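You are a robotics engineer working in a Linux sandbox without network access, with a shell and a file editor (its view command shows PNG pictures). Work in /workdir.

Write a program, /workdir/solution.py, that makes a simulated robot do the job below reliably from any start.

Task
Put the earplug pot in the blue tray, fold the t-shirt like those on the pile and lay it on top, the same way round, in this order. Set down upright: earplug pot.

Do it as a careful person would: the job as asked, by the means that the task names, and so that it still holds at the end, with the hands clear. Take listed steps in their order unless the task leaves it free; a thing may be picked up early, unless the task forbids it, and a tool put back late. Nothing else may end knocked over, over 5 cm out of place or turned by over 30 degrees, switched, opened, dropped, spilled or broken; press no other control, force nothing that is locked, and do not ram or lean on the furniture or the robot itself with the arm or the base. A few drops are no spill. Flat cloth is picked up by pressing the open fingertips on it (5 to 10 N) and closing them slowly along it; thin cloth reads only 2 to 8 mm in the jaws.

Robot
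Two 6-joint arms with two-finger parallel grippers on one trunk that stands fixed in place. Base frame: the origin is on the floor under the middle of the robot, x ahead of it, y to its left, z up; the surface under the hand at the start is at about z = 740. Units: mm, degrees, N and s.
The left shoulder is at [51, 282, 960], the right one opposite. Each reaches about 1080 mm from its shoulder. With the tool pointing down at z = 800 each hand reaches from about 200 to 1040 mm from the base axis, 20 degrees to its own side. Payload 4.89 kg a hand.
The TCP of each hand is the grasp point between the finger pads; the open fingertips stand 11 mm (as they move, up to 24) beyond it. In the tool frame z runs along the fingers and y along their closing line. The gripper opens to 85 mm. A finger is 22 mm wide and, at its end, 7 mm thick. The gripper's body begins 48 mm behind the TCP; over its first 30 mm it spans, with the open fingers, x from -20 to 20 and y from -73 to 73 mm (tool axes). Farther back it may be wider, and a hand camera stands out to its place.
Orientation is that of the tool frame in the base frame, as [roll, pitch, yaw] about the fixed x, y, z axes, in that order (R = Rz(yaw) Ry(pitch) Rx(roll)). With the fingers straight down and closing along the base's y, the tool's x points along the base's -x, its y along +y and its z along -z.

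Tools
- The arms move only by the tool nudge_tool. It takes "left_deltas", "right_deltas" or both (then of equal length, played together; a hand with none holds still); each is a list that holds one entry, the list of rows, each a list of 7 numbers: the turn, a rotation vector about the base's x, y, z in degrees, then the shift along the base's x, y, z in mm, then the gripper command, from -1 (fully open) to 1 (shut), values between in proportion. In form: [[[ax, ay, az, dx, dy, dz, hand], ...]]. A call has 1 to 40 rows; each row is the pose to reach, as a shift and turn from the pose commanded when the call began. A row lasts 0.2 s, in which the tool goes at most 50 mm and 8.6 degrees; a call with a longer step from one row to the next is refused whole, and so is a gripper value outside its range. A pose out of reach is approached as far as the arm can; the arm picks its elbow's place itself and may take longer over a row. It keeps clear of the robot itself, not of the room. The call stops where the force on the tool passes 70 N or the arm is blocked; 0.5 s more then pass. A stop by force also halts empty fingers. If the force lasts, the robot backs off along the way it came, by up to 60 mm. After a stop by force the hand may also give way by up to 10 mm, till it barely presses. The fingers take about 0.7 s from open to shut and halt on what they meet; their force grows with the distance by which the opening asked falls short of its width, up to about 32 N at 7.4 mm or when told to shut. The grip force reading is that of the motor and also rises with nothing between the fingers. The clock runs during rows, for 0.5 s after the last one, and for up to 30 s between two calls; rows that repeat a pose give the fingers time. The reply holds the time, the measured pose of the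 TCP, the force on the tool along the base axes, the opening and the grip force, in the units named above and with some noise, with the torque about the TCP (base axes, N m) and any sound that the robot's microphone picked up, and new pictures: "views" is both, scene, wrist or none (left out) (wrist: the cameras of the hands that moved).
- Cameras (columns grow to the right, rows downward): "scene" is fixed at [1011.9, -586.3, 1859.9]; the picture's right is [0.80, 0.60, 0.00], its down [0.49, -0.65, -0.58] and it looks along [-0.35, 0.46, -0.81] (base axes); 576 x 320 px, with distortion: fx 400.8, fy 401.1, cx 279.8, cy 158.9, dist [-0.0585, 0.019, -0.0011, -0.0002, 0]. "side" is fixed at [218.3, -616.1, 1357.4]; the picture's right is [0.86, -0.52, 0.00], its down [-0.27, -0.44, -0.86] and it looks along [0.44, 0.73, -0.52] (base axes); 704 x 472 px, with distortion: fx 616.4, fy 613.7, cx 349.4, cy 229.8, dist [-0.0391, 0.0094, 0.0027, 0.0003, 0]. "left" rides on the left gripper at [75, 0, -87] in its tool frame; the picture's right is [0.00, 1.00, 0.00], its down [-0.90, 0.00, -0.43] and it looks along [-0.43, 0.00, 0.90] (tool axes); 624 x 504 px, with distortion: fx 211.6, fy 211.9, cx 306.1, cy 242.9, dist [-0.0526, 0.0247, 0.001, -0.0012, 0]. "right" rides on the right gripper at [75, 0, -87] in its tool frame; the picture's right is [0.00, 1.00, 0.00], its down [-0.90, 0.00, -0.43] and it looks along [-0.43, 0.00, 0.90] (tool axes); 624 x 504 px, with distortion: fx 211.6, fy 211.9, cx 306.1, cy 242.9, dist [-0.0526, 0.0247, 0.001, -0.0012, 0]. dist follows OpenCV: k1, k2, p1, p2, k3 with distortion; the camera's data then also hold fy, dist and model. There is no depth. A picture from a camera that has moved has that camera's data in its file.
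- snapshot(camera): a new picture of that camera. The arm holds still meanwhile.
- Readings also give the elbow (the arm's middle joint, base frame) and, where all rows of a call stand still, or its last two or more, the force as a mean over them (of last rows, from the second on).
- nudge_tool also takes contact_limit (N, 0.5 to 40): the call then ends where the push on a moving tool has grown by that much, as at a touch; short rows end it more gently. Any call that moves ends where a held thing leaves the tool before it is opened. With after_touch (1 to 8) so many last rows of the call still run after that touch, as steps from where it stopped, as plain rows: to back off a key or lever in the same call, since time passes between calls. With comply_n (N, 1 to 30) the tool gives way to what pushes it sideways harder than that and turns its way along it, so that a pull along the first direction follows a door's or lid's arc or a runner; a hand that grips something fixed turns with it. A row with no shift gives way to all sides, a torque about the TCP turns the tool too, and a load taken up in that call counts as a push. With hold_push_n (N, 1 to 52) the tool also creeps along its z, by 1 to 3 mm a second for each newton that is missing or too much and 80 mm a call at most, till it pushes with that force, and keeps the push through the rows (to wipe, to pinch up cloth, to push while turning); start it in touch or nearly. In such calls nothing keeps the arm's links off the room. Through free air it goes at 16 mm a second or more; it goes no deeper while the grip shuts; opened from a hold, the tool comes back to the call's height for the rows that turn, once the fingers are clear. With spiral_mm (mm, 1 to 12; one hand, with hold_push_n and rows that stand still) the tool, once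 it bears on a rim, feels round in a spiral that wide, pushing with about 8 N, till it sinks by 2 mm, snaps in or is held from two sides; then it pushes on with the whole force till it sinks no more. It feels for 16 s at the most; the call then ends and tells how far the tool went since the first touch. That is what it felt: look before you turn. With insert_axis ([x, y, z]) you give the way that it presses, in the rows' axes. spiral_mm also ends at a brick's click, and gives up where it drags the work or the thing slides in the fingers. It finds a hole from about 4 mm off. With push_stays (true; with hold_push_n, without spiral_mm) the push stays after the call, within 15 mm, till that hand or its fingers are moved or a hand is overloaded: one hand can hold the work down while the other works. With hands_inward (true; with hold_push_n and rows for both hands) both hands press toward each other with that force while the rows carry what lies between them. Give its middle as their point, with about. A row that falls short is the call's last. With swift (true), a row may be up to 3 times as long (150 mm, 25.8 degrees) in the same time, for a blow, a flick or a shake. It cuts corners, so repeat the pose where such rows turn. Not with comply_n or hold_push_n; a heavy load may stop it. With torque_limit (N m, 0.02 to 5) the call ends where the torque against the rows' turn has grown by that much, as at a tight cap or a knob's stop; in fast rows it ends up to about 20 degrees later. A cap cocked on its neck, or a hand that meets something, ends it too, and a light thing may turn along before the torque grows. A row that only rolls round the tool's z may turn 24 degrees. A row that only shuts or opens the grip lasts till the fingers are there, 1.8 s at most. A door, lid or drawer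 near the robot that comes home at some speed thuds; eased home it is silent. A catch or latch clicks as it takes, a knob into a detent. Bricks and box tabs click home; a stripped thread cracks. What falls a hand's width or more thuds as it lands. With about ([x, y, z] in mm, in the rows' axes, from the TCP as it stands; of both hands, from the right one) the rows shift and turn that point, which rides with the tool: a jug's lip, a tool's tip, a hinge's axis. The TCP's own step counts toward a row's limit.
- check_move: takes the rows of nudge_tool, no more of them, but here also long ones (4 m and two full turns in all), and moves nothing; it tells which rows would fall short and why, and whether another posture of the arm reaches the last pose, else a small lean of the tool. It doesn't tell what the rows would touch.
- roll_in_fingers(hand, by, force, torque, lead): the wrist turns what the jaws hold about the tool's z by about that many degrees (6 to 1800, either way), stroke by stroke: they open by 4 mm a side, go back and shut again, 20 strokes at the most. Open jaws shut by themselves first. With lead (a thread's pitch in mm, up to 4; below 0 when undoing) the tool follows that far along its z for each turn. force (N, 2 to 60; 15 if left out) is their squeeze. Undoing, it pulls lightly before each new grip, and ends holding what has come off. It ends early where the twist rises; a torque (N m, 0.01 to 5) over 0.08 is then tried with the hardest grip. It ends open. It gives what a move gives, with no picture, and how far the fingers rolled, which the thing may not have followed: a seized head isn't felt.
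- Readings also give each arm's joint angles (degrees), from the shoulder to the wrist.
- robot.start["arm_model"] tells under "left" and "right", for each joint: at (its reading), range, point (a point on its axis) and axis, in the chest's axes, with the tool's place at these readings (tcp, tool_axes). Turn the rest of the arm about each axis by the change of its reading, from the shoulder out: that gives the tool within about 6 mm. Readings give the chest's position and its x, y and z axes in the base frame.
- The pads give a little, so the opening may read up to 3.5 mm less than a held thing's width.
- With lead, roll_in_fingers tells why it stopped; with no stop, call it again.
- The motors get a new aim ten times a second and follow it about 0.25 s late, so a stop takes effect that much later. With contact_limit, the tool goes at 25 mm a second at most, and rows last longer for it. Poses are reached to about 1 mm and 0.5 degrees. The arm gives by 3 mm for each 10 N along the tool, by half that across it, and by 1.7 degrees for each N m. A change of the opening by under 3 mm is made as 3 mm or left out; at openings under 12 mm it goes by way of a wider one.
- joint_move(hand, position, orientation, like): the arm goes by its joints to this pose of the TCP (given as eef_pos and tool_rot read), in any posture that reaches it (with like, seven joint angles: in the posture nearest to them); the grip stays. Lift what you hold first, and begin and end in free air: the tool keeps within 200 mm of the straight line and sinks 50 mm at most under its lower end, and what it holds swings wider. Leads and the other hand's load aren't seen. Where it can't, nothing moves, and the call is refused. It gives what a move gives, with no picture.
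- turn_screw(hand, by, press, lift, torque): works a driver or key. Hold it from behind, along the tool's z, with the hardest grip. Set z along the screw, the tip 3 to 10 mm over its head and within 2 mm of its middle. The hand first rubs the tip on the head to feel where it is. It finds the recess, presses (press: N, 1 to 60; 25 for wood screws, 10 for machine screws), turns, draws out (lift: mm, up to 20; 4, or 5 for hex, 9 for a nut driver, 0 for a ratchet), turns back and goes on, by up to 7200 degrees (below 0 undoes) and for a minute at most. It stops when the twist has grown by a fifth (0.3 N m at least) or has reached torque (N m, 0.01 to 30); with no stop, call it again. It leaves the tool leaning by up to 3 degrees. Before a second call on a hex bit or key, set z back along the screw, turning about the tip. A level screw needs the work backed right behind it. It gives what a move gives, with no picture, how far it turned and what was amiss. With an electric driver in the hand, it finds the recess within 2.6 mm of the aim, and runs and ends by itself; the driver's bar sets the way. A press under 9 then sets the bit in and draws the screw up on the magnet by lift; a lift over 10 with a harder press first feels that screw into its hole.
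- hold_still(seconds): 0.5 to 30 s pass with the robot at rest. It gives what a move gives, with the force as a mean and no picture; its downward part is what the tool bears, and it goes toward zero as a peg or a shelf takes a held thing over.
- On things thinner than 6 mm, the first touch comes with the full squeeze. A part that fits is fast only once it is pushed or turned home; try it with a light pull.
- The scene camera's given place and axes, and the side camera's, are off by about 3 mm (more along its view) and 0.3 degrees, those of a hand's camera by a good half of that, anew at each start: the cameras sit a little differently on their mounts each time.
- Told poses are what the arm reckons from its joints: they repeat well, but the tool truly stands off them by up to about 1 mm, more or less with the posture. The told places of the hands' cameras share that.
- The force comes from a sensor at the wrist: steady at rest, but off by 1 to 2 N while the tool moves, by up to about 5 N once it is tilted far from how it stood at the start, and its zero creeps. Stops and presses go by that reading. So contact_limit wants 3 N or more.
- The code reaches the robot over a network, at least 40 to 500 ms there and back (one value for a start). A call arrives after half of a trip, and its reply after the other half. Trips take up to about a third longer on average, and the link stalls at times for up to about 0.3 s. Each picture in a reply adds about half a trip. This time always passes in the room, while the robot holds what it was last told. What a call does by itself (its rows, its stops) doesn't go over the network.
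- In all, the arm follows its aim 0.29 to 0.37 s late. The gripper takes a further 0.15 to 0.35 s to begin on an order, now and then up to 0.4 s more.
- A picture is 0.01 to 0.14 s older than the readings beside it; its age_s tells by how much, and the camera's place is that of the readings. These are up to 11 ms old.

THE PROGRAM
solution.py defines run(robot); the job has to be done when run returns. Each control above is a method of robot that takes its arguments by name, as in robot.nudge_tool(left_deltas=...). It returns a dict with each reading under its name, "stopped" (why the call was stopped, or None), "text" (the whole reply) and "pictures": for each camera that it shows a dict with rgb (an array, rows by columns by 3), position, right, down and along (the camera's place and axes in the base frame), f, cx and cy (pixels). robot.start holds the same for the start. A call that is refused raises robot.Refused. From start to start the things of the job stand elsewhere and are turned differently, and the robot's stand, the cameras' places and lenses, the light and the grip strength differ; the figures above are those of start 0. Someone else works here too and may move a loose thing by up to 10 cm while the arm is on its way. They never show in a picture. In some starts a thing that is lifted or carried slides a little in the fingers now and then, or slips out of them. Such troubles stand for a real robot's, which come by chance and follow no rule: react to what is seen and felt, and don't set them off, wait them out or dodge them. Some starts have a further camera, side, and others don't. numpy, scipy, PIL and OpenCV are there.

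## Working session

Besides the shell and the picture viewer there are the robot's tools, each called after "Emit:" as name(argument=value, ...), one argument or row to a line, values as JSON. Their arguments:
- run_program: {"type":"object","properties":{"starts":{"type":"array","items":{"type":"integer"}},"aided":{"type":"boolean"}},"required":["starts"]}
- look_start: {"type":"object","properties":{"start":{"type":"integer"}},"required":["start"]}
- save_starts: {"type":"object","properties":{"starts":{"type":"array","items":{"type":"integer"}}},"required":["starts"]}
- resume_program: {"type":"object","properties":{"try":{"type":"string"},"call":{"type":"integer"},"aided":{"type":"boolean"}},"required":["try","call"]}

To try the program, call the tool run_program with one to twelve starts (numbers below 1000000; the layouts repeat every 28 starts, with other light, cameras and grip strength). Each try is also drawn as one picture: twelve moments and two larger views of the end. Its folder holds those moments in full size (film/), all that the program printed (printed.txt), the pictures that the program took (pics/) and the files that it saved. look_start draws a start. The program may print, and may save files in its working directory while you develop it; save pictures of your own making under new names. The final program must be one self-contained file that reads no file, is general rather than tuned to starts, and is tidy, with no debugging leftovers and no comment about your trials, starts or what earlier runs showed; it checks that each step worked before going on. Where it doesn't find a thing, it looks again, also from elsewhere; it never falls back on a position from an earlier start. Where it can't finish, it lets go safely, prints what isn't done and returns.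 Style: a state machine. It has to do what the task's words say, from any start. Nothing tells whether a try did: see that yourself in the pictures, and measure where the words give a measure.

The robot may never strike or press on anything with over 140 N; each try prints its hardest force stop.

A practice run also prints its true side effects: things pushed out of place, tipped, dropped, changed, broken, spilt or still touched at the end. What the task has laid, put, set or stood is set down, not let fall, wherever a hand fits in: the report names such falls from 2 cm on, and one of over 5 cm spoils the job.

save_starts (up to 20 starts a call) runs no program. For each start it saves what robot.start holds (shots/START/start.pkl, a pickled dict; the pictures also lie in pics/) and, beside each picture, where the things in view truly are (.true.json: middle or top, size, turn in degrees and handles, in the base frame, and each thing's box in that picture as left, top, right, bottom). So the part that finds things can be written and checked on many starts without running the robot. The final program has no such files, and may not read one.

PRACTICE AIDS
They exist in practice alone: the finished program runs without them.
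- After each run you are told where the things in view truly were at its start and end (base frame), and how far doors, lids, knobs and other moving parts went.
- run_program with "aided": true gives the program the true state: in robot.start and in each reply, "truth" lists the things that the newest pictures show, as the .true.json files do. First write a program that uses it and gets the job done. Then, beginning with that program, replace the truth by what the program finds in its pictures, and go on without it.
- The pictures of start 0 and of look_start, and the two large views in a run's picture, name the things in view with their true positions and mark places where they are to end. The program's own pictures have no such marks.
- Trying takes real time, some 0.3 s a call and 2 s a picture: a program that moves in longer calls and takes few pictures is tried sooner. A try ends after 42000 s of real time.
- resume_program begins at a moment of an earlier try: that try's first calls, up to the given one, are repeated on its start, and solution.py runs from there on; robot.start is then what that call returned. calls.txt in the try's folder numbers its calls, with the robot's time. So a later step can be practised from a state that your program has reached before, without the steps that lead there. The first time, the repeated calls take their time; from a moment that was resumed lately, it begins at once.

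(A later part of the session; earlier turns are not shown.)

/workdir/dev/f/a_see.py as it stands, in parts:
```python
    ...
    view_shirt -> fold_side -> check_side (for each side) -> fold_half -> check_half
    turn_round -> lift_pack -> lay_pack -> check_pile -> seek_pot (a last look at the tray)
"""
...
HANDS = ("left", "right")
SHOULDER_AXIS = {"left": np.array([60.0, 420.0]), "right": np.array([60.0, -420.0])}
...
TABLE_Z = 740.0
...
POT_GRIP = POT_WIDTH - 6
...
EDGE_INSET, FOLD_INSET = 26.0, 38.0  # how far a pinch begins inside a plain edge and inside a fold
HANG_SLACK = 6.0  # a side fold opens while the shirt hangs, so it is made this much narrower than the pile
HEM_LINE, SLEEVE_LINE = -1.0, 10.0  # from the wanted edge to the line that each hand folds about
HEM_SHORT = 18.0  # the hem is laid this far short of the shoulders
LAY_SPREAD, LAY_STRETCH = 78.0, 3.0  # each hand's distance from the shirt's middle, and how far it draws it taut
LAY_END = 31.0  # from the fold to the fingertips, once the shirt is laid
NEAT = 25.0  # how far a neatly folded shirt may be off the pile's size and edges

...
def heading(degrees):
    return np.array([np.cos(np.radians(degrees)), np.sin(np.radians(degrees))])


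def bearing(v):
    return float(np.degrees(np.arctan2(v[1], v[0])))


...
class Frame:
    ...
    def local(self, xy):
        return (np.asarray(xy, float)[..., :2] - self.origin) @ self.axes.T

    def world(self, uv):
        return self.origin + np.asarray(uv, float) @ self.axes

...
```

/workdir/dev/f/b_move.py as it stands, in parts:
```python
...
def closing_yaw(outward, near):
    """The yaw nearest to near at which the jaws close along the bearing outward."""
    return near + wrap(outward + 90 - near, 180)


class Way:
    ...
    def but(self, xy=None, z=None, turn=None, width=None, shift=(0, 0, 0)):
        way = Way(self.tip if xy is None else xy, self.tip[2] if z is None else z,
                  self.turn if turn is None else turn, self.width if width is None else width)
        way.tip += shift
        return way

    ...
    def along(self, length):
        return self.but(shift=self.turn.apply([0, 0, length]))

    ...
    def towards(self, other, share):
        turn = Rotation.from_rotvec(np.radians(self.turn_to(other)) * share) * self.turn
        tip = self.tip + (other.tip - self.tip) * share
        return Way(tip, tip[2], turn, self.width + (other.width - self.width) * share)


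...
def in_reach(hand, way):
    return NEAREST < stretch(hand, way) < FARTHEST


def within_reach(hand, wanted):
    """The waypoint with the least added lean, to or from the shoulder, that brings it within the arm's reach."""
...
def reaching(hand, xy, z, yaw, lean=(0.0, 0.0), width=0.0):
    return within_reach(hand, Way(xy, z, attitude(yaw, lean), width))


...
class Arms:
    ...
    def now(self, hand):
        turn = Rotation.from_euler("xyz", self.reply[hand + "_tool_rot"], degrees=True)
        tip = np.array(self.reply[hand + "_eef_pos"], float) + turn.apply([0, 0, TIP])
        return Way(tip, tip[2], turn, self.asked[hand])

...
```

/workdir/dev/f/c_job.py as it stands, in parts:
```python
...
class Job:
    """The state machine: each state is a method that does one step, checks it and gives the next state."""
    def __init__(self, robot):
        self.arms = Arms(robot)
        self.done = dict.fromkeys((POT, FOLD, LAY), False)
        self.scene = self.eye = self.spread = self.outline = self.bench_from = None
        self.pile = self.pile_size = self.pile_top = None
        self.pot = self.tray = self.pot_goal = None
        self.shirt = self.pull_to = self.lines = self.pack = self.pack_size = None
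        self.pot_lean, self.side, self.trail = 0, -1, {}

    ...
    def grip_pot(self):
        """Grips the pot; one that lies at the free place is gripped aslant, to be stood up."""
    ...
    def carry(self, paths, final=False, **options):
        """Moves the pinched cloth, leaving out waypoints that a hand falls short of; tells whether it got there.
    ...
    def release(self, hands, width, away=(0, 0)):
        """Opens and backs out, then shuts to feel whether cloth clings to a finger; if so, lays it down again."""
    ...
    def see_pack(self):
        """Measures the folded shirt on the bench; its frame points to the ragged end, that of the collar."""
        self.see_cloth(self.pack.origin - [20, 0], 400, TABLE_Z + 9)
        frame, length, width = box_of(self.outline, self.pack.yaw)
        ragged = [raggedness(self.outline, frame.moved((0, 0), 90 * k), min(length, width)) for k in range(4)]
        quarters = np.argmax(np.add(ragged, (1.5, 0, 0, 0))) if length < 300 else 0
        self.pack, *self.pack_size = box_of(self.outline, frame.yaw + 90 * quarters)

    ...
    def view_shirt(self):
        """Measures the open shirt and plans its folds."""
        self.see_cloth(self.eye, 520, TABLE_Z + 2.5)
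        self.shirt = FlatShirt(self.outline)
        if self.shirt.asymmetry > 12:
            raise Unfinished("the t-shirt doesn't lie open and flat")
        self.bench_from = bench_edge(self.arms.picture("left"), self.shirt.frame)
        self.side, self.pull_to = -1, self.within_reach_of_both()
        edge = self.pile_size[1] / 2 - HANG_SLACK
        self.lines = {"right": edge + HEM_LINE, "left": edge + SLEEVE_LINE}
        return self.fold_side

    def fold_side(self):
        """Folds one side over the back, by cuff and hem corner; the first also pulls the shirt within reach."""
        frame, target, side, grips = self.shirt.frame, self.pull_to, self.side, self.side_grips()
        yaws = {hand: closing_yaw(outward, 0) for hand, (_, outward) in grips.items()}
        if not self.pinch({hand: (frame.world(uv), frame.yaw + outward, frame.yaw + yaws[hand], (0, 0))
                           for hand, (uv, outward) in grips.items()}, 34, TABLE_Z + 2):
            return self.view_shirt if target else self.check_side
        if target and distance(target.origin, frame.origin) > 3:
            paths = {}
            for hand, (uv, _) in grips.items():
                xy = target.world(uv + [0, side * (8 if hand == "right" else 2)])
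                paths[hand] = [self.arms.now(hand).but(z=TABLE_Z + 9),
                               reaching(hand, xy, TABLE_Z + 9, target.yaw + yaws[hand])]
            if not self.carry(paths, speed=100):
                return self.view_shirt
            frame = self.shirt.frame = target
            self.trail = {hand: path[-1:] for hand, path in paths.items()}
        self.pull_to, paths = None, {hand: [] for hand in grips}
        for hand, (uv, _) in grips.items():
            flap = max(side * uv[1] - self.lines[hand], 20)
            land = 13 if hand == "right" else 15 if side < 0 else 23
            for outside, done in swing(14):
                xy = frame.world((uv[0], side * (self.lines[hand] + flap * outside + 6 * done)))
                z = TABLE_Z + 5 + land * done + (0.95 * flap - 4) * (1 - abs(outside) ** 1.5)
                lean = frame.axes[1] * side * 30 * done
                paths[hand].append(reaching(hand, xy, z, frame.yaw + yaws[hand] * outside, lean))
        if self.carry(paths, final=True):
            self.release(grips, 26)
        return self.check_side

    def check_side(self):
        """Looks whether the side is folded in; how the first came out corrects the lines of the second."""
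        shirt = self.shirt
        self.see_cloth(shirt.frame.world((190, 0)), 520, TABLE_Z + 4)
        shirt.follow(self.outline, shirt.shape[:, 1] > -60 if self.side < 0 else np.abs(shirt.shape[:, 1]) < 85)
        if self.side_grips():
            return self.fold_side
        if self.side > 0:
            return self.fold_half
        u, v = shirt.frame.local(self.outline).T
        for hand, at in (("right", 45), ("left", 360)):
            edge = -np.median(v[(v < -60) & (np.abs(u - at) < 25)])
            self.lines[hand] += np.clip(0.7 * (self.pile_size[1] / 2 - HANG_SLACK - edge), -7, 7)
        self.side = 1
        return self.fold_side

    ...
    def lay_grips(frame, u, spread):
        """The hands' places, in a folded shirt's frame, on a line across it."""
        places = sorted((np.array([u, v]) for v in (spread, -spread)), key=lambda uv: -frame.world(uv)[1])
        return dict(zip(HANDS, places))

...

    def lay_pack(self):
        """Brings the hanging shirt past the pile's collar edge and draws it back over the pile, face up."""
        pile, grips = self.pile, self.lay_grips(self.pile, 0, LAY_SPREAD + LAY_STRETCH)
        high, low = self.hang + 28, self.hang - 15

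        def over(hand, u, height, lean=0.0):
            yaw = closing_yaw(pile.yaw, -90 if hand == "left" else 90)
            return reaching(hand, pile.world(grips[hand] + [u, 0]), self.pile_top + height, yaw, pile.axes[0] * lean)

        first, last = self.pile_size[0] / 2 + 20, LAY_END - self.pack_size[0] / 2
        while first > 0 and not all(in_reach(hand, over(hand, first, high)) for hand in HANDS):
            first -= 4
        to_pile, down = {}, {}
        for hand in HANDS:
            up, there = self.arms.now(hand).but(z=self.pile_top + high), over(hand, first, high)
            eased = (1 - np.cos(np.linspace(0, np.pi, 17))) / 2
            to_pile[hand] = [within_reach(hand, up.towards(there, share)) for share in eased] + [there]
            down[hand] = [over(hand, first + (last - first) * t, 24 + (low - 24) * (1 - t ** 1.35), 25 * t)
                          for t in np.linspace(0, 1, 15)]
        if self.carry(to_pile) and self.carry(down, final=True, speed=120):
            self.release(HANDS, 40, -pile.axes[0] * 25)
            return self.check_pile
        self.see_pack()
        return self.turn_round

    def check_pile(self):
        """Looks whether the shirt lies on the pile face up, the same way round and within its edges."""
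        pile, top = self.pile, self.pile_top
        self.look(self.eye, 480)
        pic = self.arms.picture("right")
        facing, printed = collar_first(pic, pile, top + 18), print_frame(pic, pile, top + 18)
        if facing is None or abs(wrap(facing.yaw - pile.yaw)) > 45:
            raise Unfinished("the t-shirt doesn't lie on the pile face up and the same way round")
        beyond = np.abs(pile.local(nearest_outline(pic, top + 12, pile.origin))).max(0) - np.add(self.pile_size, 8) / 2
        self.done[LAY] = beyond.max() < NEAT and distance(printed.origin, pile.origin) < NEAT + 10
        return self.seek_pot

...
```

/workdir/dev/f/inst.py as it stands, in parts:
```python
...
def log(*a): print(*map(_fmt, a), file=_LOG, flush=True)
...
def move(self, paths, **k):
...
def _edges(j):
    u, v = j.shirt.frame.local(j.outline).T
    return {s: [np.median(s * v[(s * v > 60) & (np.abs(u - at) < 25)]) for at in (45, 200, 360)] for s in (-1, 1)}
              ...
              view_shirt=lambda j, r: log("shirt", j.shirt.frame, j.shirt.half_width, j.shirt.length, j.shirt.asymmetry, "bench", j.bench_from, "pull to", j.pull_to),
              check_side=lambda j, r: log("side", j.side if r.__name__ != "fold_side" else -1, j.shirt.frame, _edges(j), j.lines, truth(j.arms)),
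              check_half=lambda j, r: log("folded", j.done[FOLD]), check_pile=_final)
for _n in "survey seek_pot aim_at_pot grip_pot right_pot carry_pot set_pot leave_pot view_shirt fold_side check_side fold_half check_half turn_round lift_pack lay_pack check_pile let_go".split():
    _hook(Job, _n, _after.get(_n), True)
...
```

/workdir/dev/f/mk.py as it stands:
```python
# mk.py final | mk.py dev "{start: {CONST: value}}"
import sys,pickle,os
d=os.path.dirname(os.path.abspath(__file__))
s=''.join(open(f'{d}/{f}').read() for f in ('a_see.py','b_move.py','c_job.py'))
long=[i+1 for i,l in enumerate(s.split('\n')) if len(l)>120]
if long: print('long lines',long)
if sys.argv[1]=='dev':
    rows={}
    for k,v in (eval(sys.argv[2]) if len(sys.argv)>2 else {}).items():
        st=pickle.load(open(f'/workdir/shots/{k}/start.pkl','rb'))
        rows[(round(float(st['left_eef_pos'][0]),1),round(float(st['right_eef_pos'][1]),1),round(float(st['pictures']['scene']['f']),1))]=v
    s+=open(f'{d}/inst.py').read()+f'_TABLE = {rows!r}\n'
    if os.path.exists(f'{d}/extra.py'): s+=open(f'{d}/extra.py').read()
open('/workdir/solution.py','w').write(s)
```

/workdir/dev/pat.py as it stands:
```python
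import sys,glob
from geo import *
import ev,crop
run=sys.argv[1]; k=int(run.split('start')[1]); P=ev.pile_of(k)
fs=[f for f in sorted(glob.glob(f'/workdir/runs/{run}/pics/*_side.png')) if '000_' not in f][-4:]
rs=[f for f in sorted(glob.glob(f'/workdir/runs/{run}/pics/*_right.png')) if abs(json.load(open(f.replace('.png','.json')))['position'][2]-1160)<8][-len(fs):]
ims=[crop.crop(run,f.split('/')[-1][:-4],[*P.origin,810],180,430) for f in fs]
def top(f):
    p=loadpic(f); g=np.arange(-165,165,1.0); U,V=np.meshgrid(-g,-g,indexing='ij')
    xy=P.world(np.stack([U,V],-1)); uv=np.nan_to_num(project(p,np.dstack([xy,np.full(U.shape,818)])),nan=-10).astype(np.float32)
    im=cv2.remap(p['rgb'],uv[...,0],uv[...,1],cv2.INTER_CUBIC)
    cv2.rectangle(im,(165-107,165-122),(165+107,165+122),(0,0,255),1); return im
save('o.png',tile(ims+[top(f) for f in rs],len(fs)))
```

```bash
cd /workdir/runs/020_start85; cut -c1-260 log.txt; cd /workdir/dev; python pat.py 020_start85
```

```text
  t=127.2 (273) release: l [340,-36,872] d[0,0,0] s392 F[0.0,-0.3,-0.7] w0.0 g27.2 | r [340,-198,872] d[0,0,0] s190 F[0.4,0.1,-0.5] w0.0 g27.2  
      true earplug pot (699, -207, 770, 0)
      true folded t-shirt (482, -114, 792, 0)
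      true blue tray (698, -205, 757, 0)
  t=129.2 (277) : l [382,-40,853] d[0,0,0] s472 F[0.0,-0.2,-0.3] w24.4 g0.2 | r [381,-196,853] d[0,0,0] s312 F[-0.1,0.4,-0.2] w23.9 g0.1  
  t=132.1 (328) : l [381,-40,812] d[0,0,10] s458 F[-0.5,0.7,2.4] w24.4 g0.6 | r [382,-196,811] d[0,0,9] s289 F[-0.5,0.4,2.4] w23.9 g0.0 FAIL stopped in row 11 (left hand): the force on the tool changed by as much as was asked; the 
  t=133.7 (361) : l [382,-39,877] d[0,0,-1] s481 F[-0.3,-0.4,-0.5] w24.4 g0.0 | r [381,-196,877] d[0,0,-1] s325 F[-0.2,0.3,-0.3] w23.9 g0.1  
  t=137.4 (370) look: l [681,367,1110] d[0,0,1] s656 F[-0.3,0.2,-0.4] w85.1 g0.2 | r [525,-118,1049] d[1,0,0] s564 F[-0.2,0.3,-0.5] w85.1 g0.0  
patted ({cen: [471,-118,814], cor: [[592,-228,807],[588,-18,812],[358,-22,820],[360,-211,810]], top: 834, own: [[559,-56,810],[574,-195,805],[540,-89,812],[525,-149,818]], nec: [598,-112,804]})
  t=141.4 (378) : l [434,-40,853] d[0,0,0] s503 F[0.0,-0.4,-0.2] w39.6 g0.1 | r [434,-195,853] d[0,0,0] s353 F[-0.1,0.6,-0.2] w40.0 g0.0  
  t=144.4 (428) : l [436,-40,810] d[1,0,8] s490 F[-0.3,0.5,3.0] w39.6 g0.3 | r [435,-196,811] d[0,0,9] s333 F[0.0,0.4,1.9] w40.0 g0.0 FAIL stopped in row 11 (left hand): the force on the tool changed by as much as was asked; the 
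  t=146.0 (454) : l [434,-39,877] d[-1,0,-1] s512 F[-0.2,0.0,-0.3] w39.6 g0.0 | r [434,-196,877] d[-1,-1,-1] s365 F[0.1,0.3,-0.8] w40.0 g0.1  
  t=149.5 (461) look: l [680,368,1110] d[-1,1,1] s656 F[-0.1,0.1,0.2] w85.1 g0.0 | r [526,-117,1049] d[1,1,0] s564 F[-0.1,0.7,-0.6] w85.1 g0.0  
patted ({cen: [470,-118,814], cor: [[592,-228,808],[587,-18,812],[356,-22,819],[360,-212,810]], top: 834, own: [[559,-56,810],[573,-196,804],[540,-89,812],[525,-149,818]], nec: [597,-113,804]})
  t=152.9 (467) : r [674,-500,1049] d[-1,0,0] s618 F[0.0,0.4,0.0] w85.1 g0.0  
  t=156.6 (473) : l [495,-118,857] d[0,-1,-1] s601 F[0.0,0.3,-0.6] w60.5 g0.1  
  t=159.9 (519) : l [495,-118,806] d[0,0,8] s588 F[-0.3,-0.3,2.3] w60.5 g1.1 FAIL stopped in row 12 (left hand): the force on the tool changed by as much as was asked; the 
  t=161.5 (545) : l [494,-117,878] d[0,0,0] s607 F[0.1,-0.1,-0.8] w60.5 g0.0  
  t=165.2 (552) : l [681,367,1109] d[0,0,0] s656 F[-0.2,-0.3,-0.5] w83.3 g0.0  
  t=168.2 (561) look: l [681,366,1109] d[0,-1,0] s656 F[-0.5,-0.5,-0.2] w83.3 g0.1 | r [524,-117,1049] d[0,0,0] s564 F[0.2,-0.3,-0.4] w85.1 g0.0  
patted ({cen: [470,-118,814], cor: [[592,-227,809],[587,-19,812],[356,-21,818],[360,-211,811]], top: 832, own: [[560,-57,810],[573,-196,804],[540,-89,811],[525,-150,814]], nec: [597,-113,804]})
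```

View /workdir/dev/o.png

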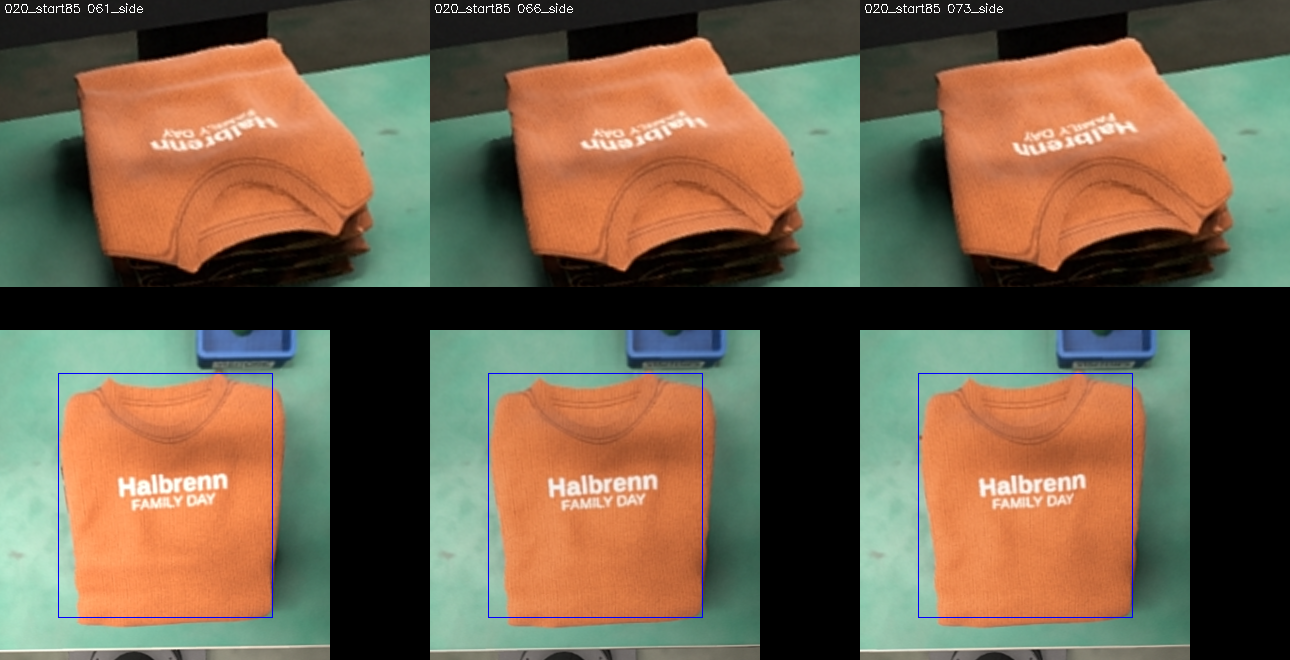

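```bash
cd /workdir/dev/f; cp -r . ../f_018; cat ../ed.py; python - <<'E'
def sub(f,a,b):
    s=open(f).read(); assert s.count(a)==1,(f,a,s.count(a)); open(f,'w').write(s.replace(a,b))
sub('a_see.py','turn_round -> lift_pack -> lay_pack -> check_pile','turn_round -> lift_pack -> lay_pack -> pat_pack -> check_pile')
sub('a_see.py','HEM_LINE, SLEEVE_LINE = -1.0, 10.0  # from the wanted edge to the line that each hand folds about\n','')
sub('a_see.py','HANG_SLACK = 6.0  # a side fold opens while the shirt hangs, so it is made this much narrower than the pile\n',
    'FOLD_LINE = {"right": -7.0, "left": 2.0}  # from the pile\'s edge to the line that hem and sleeve are folded about\n')
sub('a_see.py','LAY_END = 31.0  # from the fold to the fingertips, once the shirt is laid\n',
    'LAY_END = 34.0  # from the pile\'s back to the fingertips, once the shirt is laid\nPATS = ((29.0, 24.0), (82.0, 40.0))  # how far from the fold, and with what opening, the laid shirt is patted flat\n')
sub('c_job.py','self.shirt = self.pull_to = self.lines = self.pack','self.shirt = self.pull_to = self.pack')
sub('c_job.py','''        edge = self.pile_size[1] / 2 - HANG_SLACK
        self.lines = {"right": edge + HEM_LINE, "left": edge + SLEEVE_LINE}
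''','')
sub('c_job.py','''            flap = max(side * uv[1] - self.lines[hand], 20)
''','''            line = self.pile_size[1] / 2 + FOLD_LINE[hand]
            flap = max(side * uv[1] - line, 20)
''')
sub('c_job.py','side * (self.lines[hand] + flap','side * (line + flap')
sub('c_job.py','"""Looks whether the side is folded in; how the first came out corrects the lines of the second."""','"""Looks where the shirt lies now and whether the side is folded in."""')
sub('c_job.py','''        u, v = shirt.frame.local(self.outline).T
        for hand, at in (("right", 45), ("left", 360)):
            edge = -np.median(v[(v < -60) & (np.abs(u - at) < 25)])
            self.lines[hand] += np.clip(0.7 * (self.pile_size[1] / 2 - HANG_SLACK - edge), -7, 7)
''','')
s=open('c_job.py').read(); a=s.index('    def lay_pack(self):'); b=s.index('    def check_pile(self):')
s=s[:a]+'''    def over_pile(self, hand, u, height, lean=0.0):
        """One of the two hands side by side over the pile, closing along it."""
        pile = self.pile
        xy = pile.world(self.lay_grips(pile, u, LAY_SPREAD + LAY_STRETCH)[hand])
        yaw = closing_yaw(pile.yaw, -90 if hand == "left" else 90)
        return reaching(hand, xy, self.pile_top + height, yaw, pile.axes[0] * lean)

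    def lay_pack(self):
        """Brings the hanging shirt past the pile's collar edge and draws it back over the pile, face up."""
        high, low = self.hang + 28, self.hang - 15
        first, last = self.pile_size[0] / 2 + 20, LAY_END - self.pack_size[0] / 2
        while first > 0 and not all(in_reach(hand, self.over_pile(hand, first, high)) for hand in HANDS):
            first -= 4
        to_pile, down = {}, {}
        for hand in HANDS:
            up, there = self.arms.now(hand).but(z=self.pile_top + high), self.over_pile(hand, first, high)
            eased = (1 - np.cos(np.linspace(0, np.pi, 17))) / 2
            to_pile[hand] = [within_reach(hand, up.towards(there, share)) for share in eased] + [there]
            down[hand] = [self.over_pile(hand, first + (last - first) * t, 24 + (low - 24) * (1 - t ** 1.35), 25 * t)
                          for t in np.linspace(0, 1, 15)]
        if self.carry(to_pile) and self.carry(down, final=True, speed=120):
            self.release(HANDS, 40, -self.pile.axes[0] * 25)
            return self.pat_pack
        self.see_pack()
        return self.turn_round

    def pat_pack(self):
        """Pats the fold flat, which the grips leave standing up; each pat ends where the fingertips feel the pile."""
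        arms, clear = self.arms, self.pile_top + 62
        for inset, width in PATS:
            down = {hand: self.over_pile(hand, inset - self.pack_size[0] / 2, 4).but(width=width) for hand in HANDS}
            if arms.move({hand: [arms.now(hand).over(clear), way.over(clear)] for hand, way in down.items()}):
                arms.move({hand: [way] for hand, way in down.items()}, speed=25, contact_limit=4)
                arms.move({hand: [way.over(clear)] for hand, way in down.items()}, speed=100)
        return self.check_pile

'''+s[b:]
open('c_job.py','w').write(s)
sub('a_see.py',"from the pile's back to the fingertips, once","from the fold to the fingertips, once")
sub('inst.py','_edges(j), j.lines, truth','_edges(j), truth')
sub('inst.py','lay_pack check_pile','lay_pack pat_pack check_pile')
E
rm extra.py; python mk.py final; cd ..; head -30 sim2.py; python sim2.py 30 5 2>&1 | tail -8
```

```text
def sub(f,old,new):
    s=open(f).read(); assert s.count(old)==1,(f,s.count(old),old); open(f,'w').write(s.replace(old,new))
def between(f,a,b,new):
    s=open(f).read(); i=s.index(a); j=s.index(b,i) if b else len(s); open(f,'w').write(s[:i]+new+s[j:])
"""Dry run of sim.py on a randomly changed layout, following the joints along every row."""
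import sys,re,numpy as np
src=open('sim.py').read()
seed=int(sys.argv[2])
src=src.replace("h=np.array([(0,181)","""rng=np.random.default_rng(seed)
if seed:
    while True:
        sh=m.Frame((rng.uniform(320,505),rng.uniform(150,370)),rng.uniform(-5,5)); pl=m.Frame((rng.uniform(475,650),rng.uniform(-380,-105)),rng.uniform(-15,8))
        tr=np.array([rng.uniform(690,925),rng.uniform(-380,-95)]); po=np.array([rng.uniform(630,935),rng.uniform(-245,60)])
        hh=np.array([(0,181),(290,181),(279,217),(375,277),(450,150),(475,85),(494,60),(484,30)],float); S=sh.world(np.vstack([hh,hh[::-1]*[1,-1]])); PL=m.square(pl,244,215); TR=m.square(m.Frame(tr,0),125,125)
        if m.gap(m.resample(PL),S)>45 and m.gap(m.resample(TR),S)>45 and m.gap(m.resample(TR),PL)>15 and min(m.gap(po,S),m.gap(po,PL),m.gap(po,TR))>40 and pl.origin[0]-122>sh.origin[0]-60 and pl.origin[0]<sh.origin[0]+190: break
    T['small t-shirt']['own_corners']=[[*sh.world((0,-181)),742],[*sh.world((0,181)),742]]
    T['folded t-shirt'].update(centre=[*pl.origin,792],yaw=pl.yaw-90); T['tray']['top']=[*tr,744]; T['earplug pot']['centre']=[*po,766]
    print(seed,'hem',sh.origin.round(),round(sh.yaw),'pile',pl.origin.round(),round(pl.yaw),end=' ')
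h=np.array([(0,181)""")
src=src.replace("J=m.Job","""rob.start=dict(rob.start,pictures=pics(rob))
class Arm:
    def __init__(s,h):
        a=rob.start['arm_model'][h]; k=[0,1,3,4,5,6]; s.h=h
        s.q0=np.array(a['at'])[k]; s.q=s.q0.copy(); s.rg=np.array(a['range'])[k]; s.p=np.array(a['point'])[k]+[0,0,960]; s.ax=np.array(a['axis'])[k]; s.ax/=np.linalg.norm(s.ax,axis=1)[:,None]
        s.t=np.array(a['tcp'])+[0,0,960]; s.R=np.array(a['tool_axes']).T
    def fk(s,q):
        M,t,Jp,Ja=np.eye(3),np.zeros(3),[],[]
        for p,a,d in zip(s.p,s.ax,np.radians(q-s.q0)):
            Jp.append(M@p+t); Ja.append(M@a); r=cv2.Rodrigues(a*d)[0]; t=t+M@(p-r@p); M=M@r
        return M@s.t+t,M@s.R,np.array(Jp),np.array(Ja)
    def go(s,pos,rot):
        q=s.q.copy()
        for _ in range(25):
            p,r,Jp,Ja=s.fk(q); e=np.r_[pos-p,200*cv2.Rodrigues(rot@r.T)[0][:,0]]
5 hem [403. 326.] -3 pile [ 531. -160.] -3 Done.
```

```bash
cd /workdir/dev; tail -25 sim2.py; grep -n "hold_push\|contact_limit" sim.py; for s in $(seq 1 40); do python sim2.py $((s%14)) $s 2>&1 | tail -3; done | grep -vc "Done.$"
```

```text
        return M@s.t+t,M@s.R,np.array(Jp),np.array(Ja)
    def go(s,pos,rot):
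        q=s.q.copy()
        for _ in range(25):
            p,r,Jp,Ja=s.fk(q); e=np.r_[pos-p,200*cv2.Rodrigues(rot@r.T)[0][:,0]]
            if np.abs(e).max()<.2: break
            Jm=np.c_[np.cross(Ja,p-Jp),200*Ja].T; q=q+np.degrees(np.linalg.solve(Jm.T@Jm+25*np.eye(6),Jm.T@e))
        s.q=q; mg=np.minimum(q-s.rg[:,0],s.rg[:,1]-q); mg[4]=min(mg[4],abs(q[4])-15); mg[2]=min(q[2]-12,164-q[2])
        return np.abs(e).max(),mg
AR={h:Arm(h) for h in m.HANDS}; BAD={}
_n=rob.nudge_tool
def tracked(**k):
    f=sys._getframe(); names=[]
    while f:
        if isinstance(f.f_locals.get('self'),m.Job) and f.f_code.co_name!='new': names.append(f.f_code.co_name)
        f=f.f_back
    for h in m.HANDS:
        for r in k.get(h+'_deltas',[[]])[0]:
            e,mg=AR[h].go(np.add(rob.st[h+'_eef_pos'],r[3:6]),(R.from_rotvec(r[:3],degrees=True)*R.from_euler('xyz',rob.st[h+'_tool_rot'],degrees=True)).as_matrix())
            if e>1 or mg.min()<4: BAD[('/'.join(names[::-1]),h[0],int(mg.argmin())+1)]=(round(e),round(AR[h].q[mg.argmin()]))
    return _n(**k)
rob.nudge_tool=tracked
J=m.Job""")
src=src.replace("print('calls',rob.n,'time',round(rob.st['time']),'cpu',round(time.process_time()-t0,1))","print('   BAD',BAD) if BAD else None")
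exec(src)
56:    if k.get('contact_limit') and W['pot'][0]>1500: W['pot']=np.array(rob.st['right_eef_pos'][:2])
0
```

```bash
cd /workdir/dev/f; cat > extra_tip.py <<'E'

def _tip_over(self):
    arms = self.arms
    mode, yaw = VAR["tip"]
    state = self.seek_pot
    while state != self.grip_pot:
        state = state()
    if self.grip_pot() != self.carry_pot:
        return self.seek_pot
    xy = self.tray.origin if mode == "tray" else self.pot.xy
    high = 105 if mode == "tray" else 75
    now = arms.now("right")
    radial = bearing(xy - SHOULDER_AXIS["right"])
    way = reaching("right", xy, TABLE_Z + high - 25, radial + yaw, heading(radial + yaw) * -50 if abs(yaw) > 50 else heading(radial + yaw + 90) * 50, POT_GRIP)
    arms.move({"right": [now.but(z=TABLE_Z + 90), way]})
    arms.move({"right": [way.but(width=60)] * 4 + [way.but(width=60).along(-80)]}, views="both")
    log("#### tipped")
    return self.seek_pot
_survey = Job.survey
def survey(self):
    _survey(self)
    return _tip_over(self)
Job.survey = survey
def view_shirt(self): return None
Job.view_shirt = view_shirt
E
cp extra_tip.py extra.py; python mk.py dev "{28:dict(tip=('here',0)),29:dict(tip=('here',90)),30:dict(tip=('tray',0)),31:dict(tip=('here',-90)),32:dict(tip=('tray',90)),34:dict(tip=('here',40)),35:dict(tip=('tray',-70)),36:dict(tip=('here',-30)),37:dict(tip=('here',70)),38:dict(tip=('tray',30))}"; rm extra.py
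```

```text
(no output)
```

Emit:
run_program(
  starts=[28,29,30,31,32,34,35,36,37,38],
  aided=true,
)

```text
start 28: the program ran to its end; ended at 134 s after 44 calls; force stops 0; side effects: none; picture: runs/021_start28/film.png
truly, at the start (base frame, mm): earplug pot middle [800.0, -77.0, 766.0], turned -107.0 degrees; tray top [749.0, -209.0, 744.0], turned -67.0 degrees; small t-shirt middle [587.0, 254.0, 742.0], its own corners (two of the hem, then the upper outer ends) [[340.0, 55.0, 742.0], [316.0, 419.0, 742.0], [695.0, 537.0, 743.0], [732.0, -11.0, 743.0]], the middle of its top edge [810.0, 270.0, 742.0], 100% lying open; folded t-shirt middle [497.0, -256.0, 792.0], turned -84.0 degrees; folded t-shirt middle [504.0, -244.0, 771.0], turned -83.0 degrees; blue tray middle [749.0, -209.0, 757.0], turned -67.0 degrees; folded t-shirt middle [499.0, -253.0, 750.0], turned -85.0 degrees; carton middle [1000.0, -350.0, 810.0], turned -94.0 degrees
truly, at the end (base frame, mm): earplug pot middle [748.0, -208.0, 770.0], turned -127.0 degrees; tray top [749.0, -209.0, 744.0], turned -67.0 degrees; small t-shirt middle [586.0, 254.0, 742.0], its own corners (two of the hem, then the upper outer ends) [[343.0, 55.0, 742.0], [316.0, 418.0, 742.0], [695.0, 536.0, 742.0], [730.0, -10.0, 742.0]], the middle of its top edge [809.0, 268.0, 742.0], 100% lying open; blue tray middle [749.0, -209.0, 757.0], turned -67.0 degrees; folded t-shirt middle [497.0, -256.0, 792.0], turned -84.0 degrees; folded t-shirt middle [504.0, -244.0, 771.0], turned -83.0 degrees; folded t-shirt middle [499.0, -253.0, 750.0], turned -85.0 degrees; carton middle [1000.0, -350.0, 810.0], turned -94.0 degrees; pen pot middle [1050.0, -100.0, 789.0], turned -90.0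 degrees
Not done: folding the t-shirt; laying the t-shirt neatly on the pile.

start 29: the program ran to its end; ended at 95 s after 39 calls; force stops 0; side effects: none; picture: runs/021_start29/film.png
truly, at the start (base frame, mm): earplug pot middle [820.0, -6.0, 766.0], turned -150.0 degrees; tray top [698.0, -205.0, 744.0], turned -90.0 degrees; small t-shirt middle [680.0, 362.0, 742.0], its own corners (two of the hem, then the upper outer ends) [[417.0, 185.0, 742.0], [424.0, 549.0, 742.0], [813.0, 633.0, 743.0], [801.0, 85.0, 742.0]], the middle of its top edge [904.0, 357.0, 742.0], 100% lying open; folded t-shirt middle [482.0, -114.0, 792.0], turned -91.0 degrees; folded t-shirt middle [487.0, -108.0, 771.0], turned -90.0 degrees; blue tray middle [698.0, -205.0, 757.0], turned -90.0 degrees; folded t-shirt middle [480.0, -117.0, 750.0], turned -92.0 degrees; carton middle [1000.0, -250.0, 810.0], turned -94.0 degrees
truly, at the end (base frame, mm): earplug pot middle [698.0, -205.0, 770.0], turned -57.0 degrees; tray top [698.0, -205.0, 744.0], turned -90.0 degrees; small t-shirt middle [680.0, 362.0, 742.0], its own corners (two of the hem, then the upper outer ends) [[418.0, 184.0, 742.0], [424.0, 549.0, 742.0], [813.0, 633.0, 742.0], [801.0, 85.0, 742.0]], the middle of its top edge [904.0, 357.0, 742.0], 100% lying open; blue tray middle [698.0, -205.0, 757.0], turned -90.0 degrees; folded t-shirt middle [482.0, -114.0, 792.0], turned -91.0 degrees; folded t-shirt middle [487.0, -108.0, 771.0], turned -90.0 degrees; folded t-shirt middle [480.0, -117.0, 750.0], turned -92.0 degrees; carton middle [1000.0, -250.0, 810.0], turned -94.0 degrees; pen pot middle [1050.0, 0.0, 789.0], turned -90.0 degrees
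Not done: folding the t-shirt; laying the t-shirt neatly on the pile.

start 30: the program ran to its end; ended at 24 s after 8 calls; force stops 0; side effects: earplug pot was let fall 5 cm into its place; picture: runs/021_start30/film.png
truly, at the start (base frame, mm): earplug pot middle [733.0, -162.0, 766.0], turned -133.0 degrees; tray top [772.0, -320.0, 744.0], turned -98.0 degrees; small t-shirt middle [638.0, 222.0, 742.0], its own corners (two of the hem, then the upper outer ends) [[378.0, 40.0, 742.0], [379.0, 405.0, 742.0], [765.0, 496.0, 743.0], [764.0, -53.0, 743.0]], the middle of its top edge [862.0, 221.0, 742.0], 100% lying open; folded t-shirt middle [511.0, -250.0, 792.0], turned -91.0 degrees; folded t-shirt middle [516.0, -244.0, 771.0], turned -90.0 degrees; folded t-shirt middle [510.0, -253.0, 750.0], turned -92.0 degrees; blue tray middle [772.0, -320.0, 757.0], turned -98.0 degrees
truly, at the end (base frame, mm): earplug pot middle [773.0, -332.0, 770.0], turned -114.0 degrees; tray top [772.0, -320.0, 744.0], turned -98.0 degrees; small t-shirt middle [638.0, 222.0, 742.0], its own corners (two of the hem, then the upper outer ends) [[378.0, 40.0, 742.0], [379.0, 405.0, 742.0], [765.0, 496.0, 743.0], [764.0, -53.0, 743.0]], the middle of its top edge [862.0, 221.0, 742.0], 100% lying open; blue tray middle [772.0, -320.0, 757.0], turned -98.0 degrees; carton middle [1050.0, -400.0, 810.0], turned -94.0 degrees; folded t-shirt middle [511.0, -250.0, 792.0], turned -91.0 degrees; folded t-shirt middle [516.0, -244.0, 771.0], turned -90.0 degrees; folded t-shirt middle [510.0, -253.0, 750.0], turned -92.0 degrees; pen pot middle [1100.0, -150.0, 789.0], turned -90.0 degrees
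Not done: folding the t-shirt; laying the t-shirt neatly on the pile.

start 31: the program ran to its end; ended at 40 s after 16 calls; force stops 0; side effects: none; picture: runs/021_start31/film.png
truly, at the start (base frame, mm): earplug pot middle [638.0, -101.0, 766.0], turned 96.0 degrees; tray top [863.0, -170.0, 744.0], turned -84.0 degrees; small t-shirt middle [686.0, 234.0, 742.0], its own corners (two of the hem, then the upper outer ends) [[418.0, 65.0, 742.0], [435.0, 429.0, 742.0], [826.0, 503.0, 743.0], [800.0, -46.0, 742.0]], the middle of its top edge [910.0, 224.0, 742.0], 100% lying open; folded t-shirt middle [521.0, -281.0, 792.0], turned -85.0 degrees; folded t-shirt middle [528.0, -271.0, 771.0], turned -84.0 degrees; folded t-shirt middle [524.0, -280.0, 750.0], turned -87.0 degrees; blue tray middle [863.0, -170.0, 757.0], turned -84.0 degrees
truly, at the end (base frame, mm): earplug pot middle [865.0, -170.0, 770.0], turned 24.0 degrees; tray top [863.0, -170.0, 744.0], turned -84.0 degrees; small t-shirt middle [686.0, 234.0, 742.0], its own corners (two of the hem, then the upper outer ends) [[418.0, 65.0, 742.0], [435.0, 429.0, 742.0], [826.0, 503.0, 743.0], [800.0, -46.0, 742.0]], the middle of its top edge [910.0, 224.0, 742.0], 100% lying open; blue tray middle [863.0, -170.0, 757.0], turned -84.0 degrees; pen pot middle [1100.0, -150.0, 789.0], turned -90.0 degrees; carton middle [1050.0, -400.0, 810.0], turned -94.0 degrees; folded t-shirt middle [521.0, -281.0, 792.0], turned -85.0 degrees; folded t-shirt middle [528.0, -271.0, 771.0], turned -84.0 degrees; folded t-shirt middle [524.0, -280.0, 750.0], turned -87.0 degrees
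Not done: folding the t-shirt; laying the t-shirt neatly on the pile.

start 32: the program ran to its end; ended at 111 s after 41 calls; force stops 0; side effects: none; picture: runs/021_start32/film.png
truly, at the start (base frame, mm): earplug pot middle [803.0, -99.0, 766.0], turned 36.0 degrees; tray top [819.0, -235.0, 744.0], turned -86.0 degrees; small t-shirt middle [669.0, 282.0, 742.0], its own corners (two of the hem, then the upper outer ends) [[400.0, 114.0, 742.0], [419.0, 478.0, 742.0], [810.0, 550.0, 743.0], [781.0, 2.0, 743.0]], the middle of its top edge [893.0, 271.0, 742.0], 100% lying open; folded t-shirt middle [547.0, -110.0, 792.0], turned -93.0 degrees; blue tray middle [819.0, -235.0, 757.0], turned -86.0 degrees; folded t-shirt middle [551.0, -106.0, 771.0], turned -92.0 degrees; folded t-shirt middle [545.0, -114.0, 750.0], turned -94.0 degrees; carton middle [1050.0, -300.0, 810.0], turned -94.0 degrees
truly, at the end (base frame, mm): earplug pot middle [816.0, -238.0, 770.0], turned -29.0 degrees; tray top [819.0, -235.0, 744.0], turned -86.0 degrees; small t-shirt middle [669.0, 282.0, 742.0], its own corners (two of the hem, then the upper outer ends) [[404.0, 123.0, 755.0], [419.0, 474.0, 746.0], [810.0, 550.0, 742.0], [779.0, 2.0, 742.0]], the middle of its top edge [892.0, 270.0, 742.0], 100% lying open; blue tray middle [819.0, -235.0, 757.0], turned -86.0 degrees; carton middle [1050.0, -300.0, 810.0], turned -94.0 degrees; folded t-shirt middle [547.0, -110.0, 792.0], turned -93.0 degrees; folded t-shirt middle [551.0, -106.0, 771.0], turned -92.0 degrees; folded t-shirt middle [545.0, -114.0, 750.0], turned -94.0 degrees; pen pot middle [1100.0, -50.0, 789.0], turned -90.0 degrees
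Not done: folding the t-shirt; laying the t-shirt neatly on the pile.

start 34: the program ran to its end; ended at 43 s after 17 calls; force stops 0; side effects: none; picture: runs/021_start34/film.png
truly, at the start (base frame, mm): earplug pot middle [853.0, -108.0, 766.0], turned -40.0 degrees; tray top [770.0, -310.0, 744.0], turned -114.0 degrees; small t-shirt middle [709.0, 213.0, 742.0], its own corners (two of the hem, then the upper outer ends) [[448.0, 32.0, 742.0], [451.0, 397.0, 742.0], [838.0, 486.0, 743.0], [834.0, -62.0, 743.0]], the middle of its top edge [933.0, 211.0, 742.0], 100% lying open; blue tray middle [770.0, -310.0, 757.0], turned -114.0 degrees; folded t-shirt middle [528.0, -282.0, 792.0], turned -85.0 degrees; folded t-shirt middle [535.0, -271.0, 771.0], turned -83.0 degrees; folded t-shirt middle [530.0, -280.0, 750.0], turned -86.0 degrees; carton middle [1050.0, -400.0, 810.0], turned -94.0 degrees
truly, at the end (base frame, mm): earplug pot middle [773.0, -310.0, 770.0], turned -8.0 degrees; tray top [770.0, -310.0, 744.0], turned -114.0 degrees; small t-shirt middle [709.0, 213.0, 742.0], its own corners (two of the hem, then the upper outer ends) [[448.0, 32.0, 742.0], [451.0, 397.0, 742.0], [838.0, 486.0, 743.0], [834.0, -62.0, 743.0]], the middle of its top edge [933.0, 211.0, 742.0], 100% lying open; blue tray middle [770.0, -310.0, 757.0], turned -114.0 degrees; folded t-shirt middle [528.0, -282.0, 792.0], turned -85.0 degrees; folded t-shirt middle [535.0, -271.0, 771.0], turned -83.0 degrees; folded t-shirt middle [530.0, -280.0, 750.0], turned -86.0 degrees; carton middle [1050.0, -400.0, 810.0], turned -94.0 degrees; pen pot middle [1100.0, -150.0, 789.0], turned -90.0 degrees
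Not done: folding the t-shirt; laying the t-shirt neatly on the pile.

start 35: the program ran to its end; ended at 50 s after 17 calls; force stops 0; side effects: none; picture: runs/021_start35/film.png
truly, at the start (base frame, mm): earplug pot middle [898.0, -224.0, 766.0], turned -129.0 degrees; tray top [803.0, -370.0, 744.0], turned -75.0 degrees; small t-shirt middle [703.0, 130.0, 742.0], its own corners (two of the hem, then the upper outer ends) [[437.0, -44.0, 742.0], [450.0, 321.0, 742.0], [839.0, 399.0, 743.0], [820.0, -149.0, 743.0]], the middle of its top edge [927.0, 122.0, 742.0], 100% lying open; folded t-shirt middle [578.0, -292.0, 792.0], turned -92.0 degrees; folded t-shirt middle [582.0, -288.0, 771.0], turned -91.0 degrees; folded t-shirt middle [576.0, -296.0, 750.0], turned -93.0 degrees; blue tray middle [803.0, -370.0, 757.0], turned -75.0 degrees
truly, at the end (base frame, mm): earplug pot middle [805.0, -371.0, 770.0], turned -134.0 degrees; tray top [803.0, -370.0, 744.0], turned -75.0 degrees; small t-shirt middle [703.0, 130.0, 742.0], its own corners (two of the hem, then the upper outer ends) [[437.0, -44.0, 742.0], [450.0, 321.0, 742.0], [839.0, 399.0, 743.0], [820.0, -149.0, 743.0]], the middle of its top edge [927.0, 122.0, 742.0], 100% lying open; blue tray middle [803.0, -370.0, 757.0], turned -75.0 degrees; folded t-shirt middle [578.0, -292.0, 792.0], turned -92.0 degrees; folded t-shirt middle [582.0, -288.0, 771.0], turned -91.0 degrees; folded t-shirt middle [576.0, -296.0, 750.0], turned -93.0 degrees; carton middle [1100.0, -450.0, 810.0], turned -94.0 degrees; pen pot middle [1150.0, -200.0, 789.0], turned -90.0 degrees
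Not done: folding the t-shirt; laying the t-shirt neatly on the pile.

start 36: the program ran to its end; ended at 116 s after 41 calls; force stops 0; side effects: none; picture: runs/021_start36/film.png
truly, at the start (base frame, mm): earplug pot middle [739.0, 54.0, 766.0], turned 106.0 degrees; tray top [910.0, -103.0, 744.0], turned -87.0 degrees; small t-shirt middle [759.0, 300.0, 742.0], its own corners (two of the hem, then the upper outer ends) [[499.0, 117.0, 742.0], [499.0, 482.0, 743.0], [886.0, 574.0, 743.0], [886.0, 25.0, 743.0]], the middle of its top edge [983.0, 300.0, 742.0], 100% lying open; folded t-shirt middle [645.0, -171.0, 792.0], turned -102.0 degrees; folded t-shirt middle [650.0, -176.0, 771.0], turned -101.0 degrees; folded t-shirt middle [644.0, -179.0, 750.0], turned -104.0 degrees
truly, at the end (base frame, mm): earplug pot middle [911.0, -104.0, 770.0], turned -150.0 degrees; tray top [910.0, -103.0, 744.0], turned -87.0 degrees; small t-shirt middle [758.0, 299.0, 742.0], its own corners (two of the hem, then the upper outer ends) [[499.0, 117.0, 742.0], [499.0, 480.0, 742.0], [885.0, 572.0, 742.0], [883.0, 24.0, 742.0]], the middle of its top edge [981.0, 298.0, 742.0], 100% lying open; blue tray middle [910.0, -103.0, 757.0], turned -87.0 degrees; folded t-shirt middle [645.0, -171.0, 792.0], turned -102.0 degrees; folded t-shirt middle [650.0, -176.0, 771.0], turned -101.0 degrees; folded t-shirt middle [644.0, -179.0, 750.0], turned -104.0 degrees; pen pot middle [1200.0, -50.0, 789.0], turned -90.0 degrees; carton middle [1150.0, -300.0, 810.0], turned -94.0 degrees
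Not done: folding the t-shirt; laying the t-shirt neatly on the pile.

start 37: the program ran to its end; ended at 46 s after 16 calls; force stops 0; side effects: none; picture: runs/021_start37/film.png
truly, at the start (base frame, mm): earplug pot middle [789.0, -69.0, 766.0], turned 152.0 degrees; tray top [771.0, -194.0, 744.0], turned -96.0 degrees; small t-shirt middle [595.0, 275.0, 742.0], its own corners (two of the hem, then the upper outer ends) [[325.0, 109.0, 742.0], [347.0, 473.0, 742.0], [738.0, 542.0, 743.0], [705.0, -6.0, 743.0]], the middle of its top edge [819.0, 262.0, 742.0], 100% lying open; folded t-shirt middle [501.0, -198.0, 792.0], turned -97.0 degrees; folded t-shirt middle [505.0, -198.0, 771.0], turned -96.0 degrees; folded t-shirt middle [499.0, -205.0, 750.0], turned -98.0 degrees; blue tray middle [771.0, -194.0, 757.0], turned -96.0 degrees
truly, at the end (base frame, mm): earplug pot middle [771.0, -195.0, 770.0], turned -177.0 degrees; tray top [771.0, -194.0, 744.0], turned -96.0 degrees; small t-shirt middle [595.0, 275.0, 742.0], its own corners (two of the hem, then the upper outer ends) [[325.0, 109.0, 742.0], [347.0, 473.0, 742.0], [738.0, 542.0, 743.0], [705.0, -6.0, 743.0]], the middle of its top edge [819.0, 262.0, 742.0], 100% lying open; blue tray middle [771.0, -194.0, 757.0], turned -96.0 degrees; folded t-shirt middle [501.0, -198.0, 792.0], turned -97.0 degrees; folded t-shirt middle [505.0, -198.0, 771.0], turned -96.0 degrees; carton middle [1000.0, -350.0, 810.0], turned -94.0 degrees; folded t-shirt middle [499.0, -205.0, 750.0], turned -98.0 degrees; pen pot middle [1050.0, -100.0, 789.0], turned -90.0 degrees
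Not done: folding the t-shirt; laying the t-shirt neatly on the pile.

start 38: the program ran to its end; ended at 195 s after 66 calls; force stops 0; side effects: none; picture: runs/021_start38/film.png
truly, at the start (base frame, mm): earplug pot middle [686.0, -187.0, 766.0], turned -9.0 degrees; tray top [916.0, -151.0, 744.0], turned 82.0 degrees; small t-shirt middle [685.0, 170.0, 742.0], its own corners (two of the hem, then the upper outer ends) [[437.0, -28.0, 742.0], [414.0, 336.0, 742.0], [794.0, 452.0, 743.0], [829.0, -96.0, 743.0]], the middle of its top edge [909.0, 184.0, 742.0], 100% lying open; folded t-shirt middle [585.0, -369.0, 792.0], turned -104.0 degrees; folded t-shirt middle [590.0, -372.0, 771.0], turned -103.0 degrees; folded t-shirt middle [583.0, -375.0, 750.0], turned -106.0 degrees; blue tray middle [916.0, -151.0, 757.0], turned 82.0 degrees
truly, at the end (base frame, mm): earplug pot middle [917.0, -146.0, 770.0], turned -164.0 degrees; tray top [917.0, -145.0, 744.0], turned 81.0 degrees; small t-shirt middle [686.0, 170.0, 742.0], its own corners (two of the hem, then the upper outer ends) [[448.0, -30.0, 742.0], [414.0, 331.0, 742.0], [794.0, 452.0, 742.0], [829.0, -96.0, 742.0]], the middle of its top edge [909.0, 184.0, 742.0], 100% lying open; blue tray middle [917.0, -145.0, 757.0], turned 81.0 degrees; pen pot middle [1100.0, -200.0, 789.0], turned -90.0 degrees; carton middle [1050.0, -450.0, 810.0], turned -94.0 degrees; folded t-shirt middle [590.0, -372.0, 771.0], turned -103.0 degrees; folded t-shirt middle [585.0, -369.0, 792.0], turned -104.0 degrees; folded t-shirt middle [583.0, -375.0, 750.0], turned -106.0 degrees
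Not done: folding the t-shirt; laying the t-shirt neatly on the pile.
```

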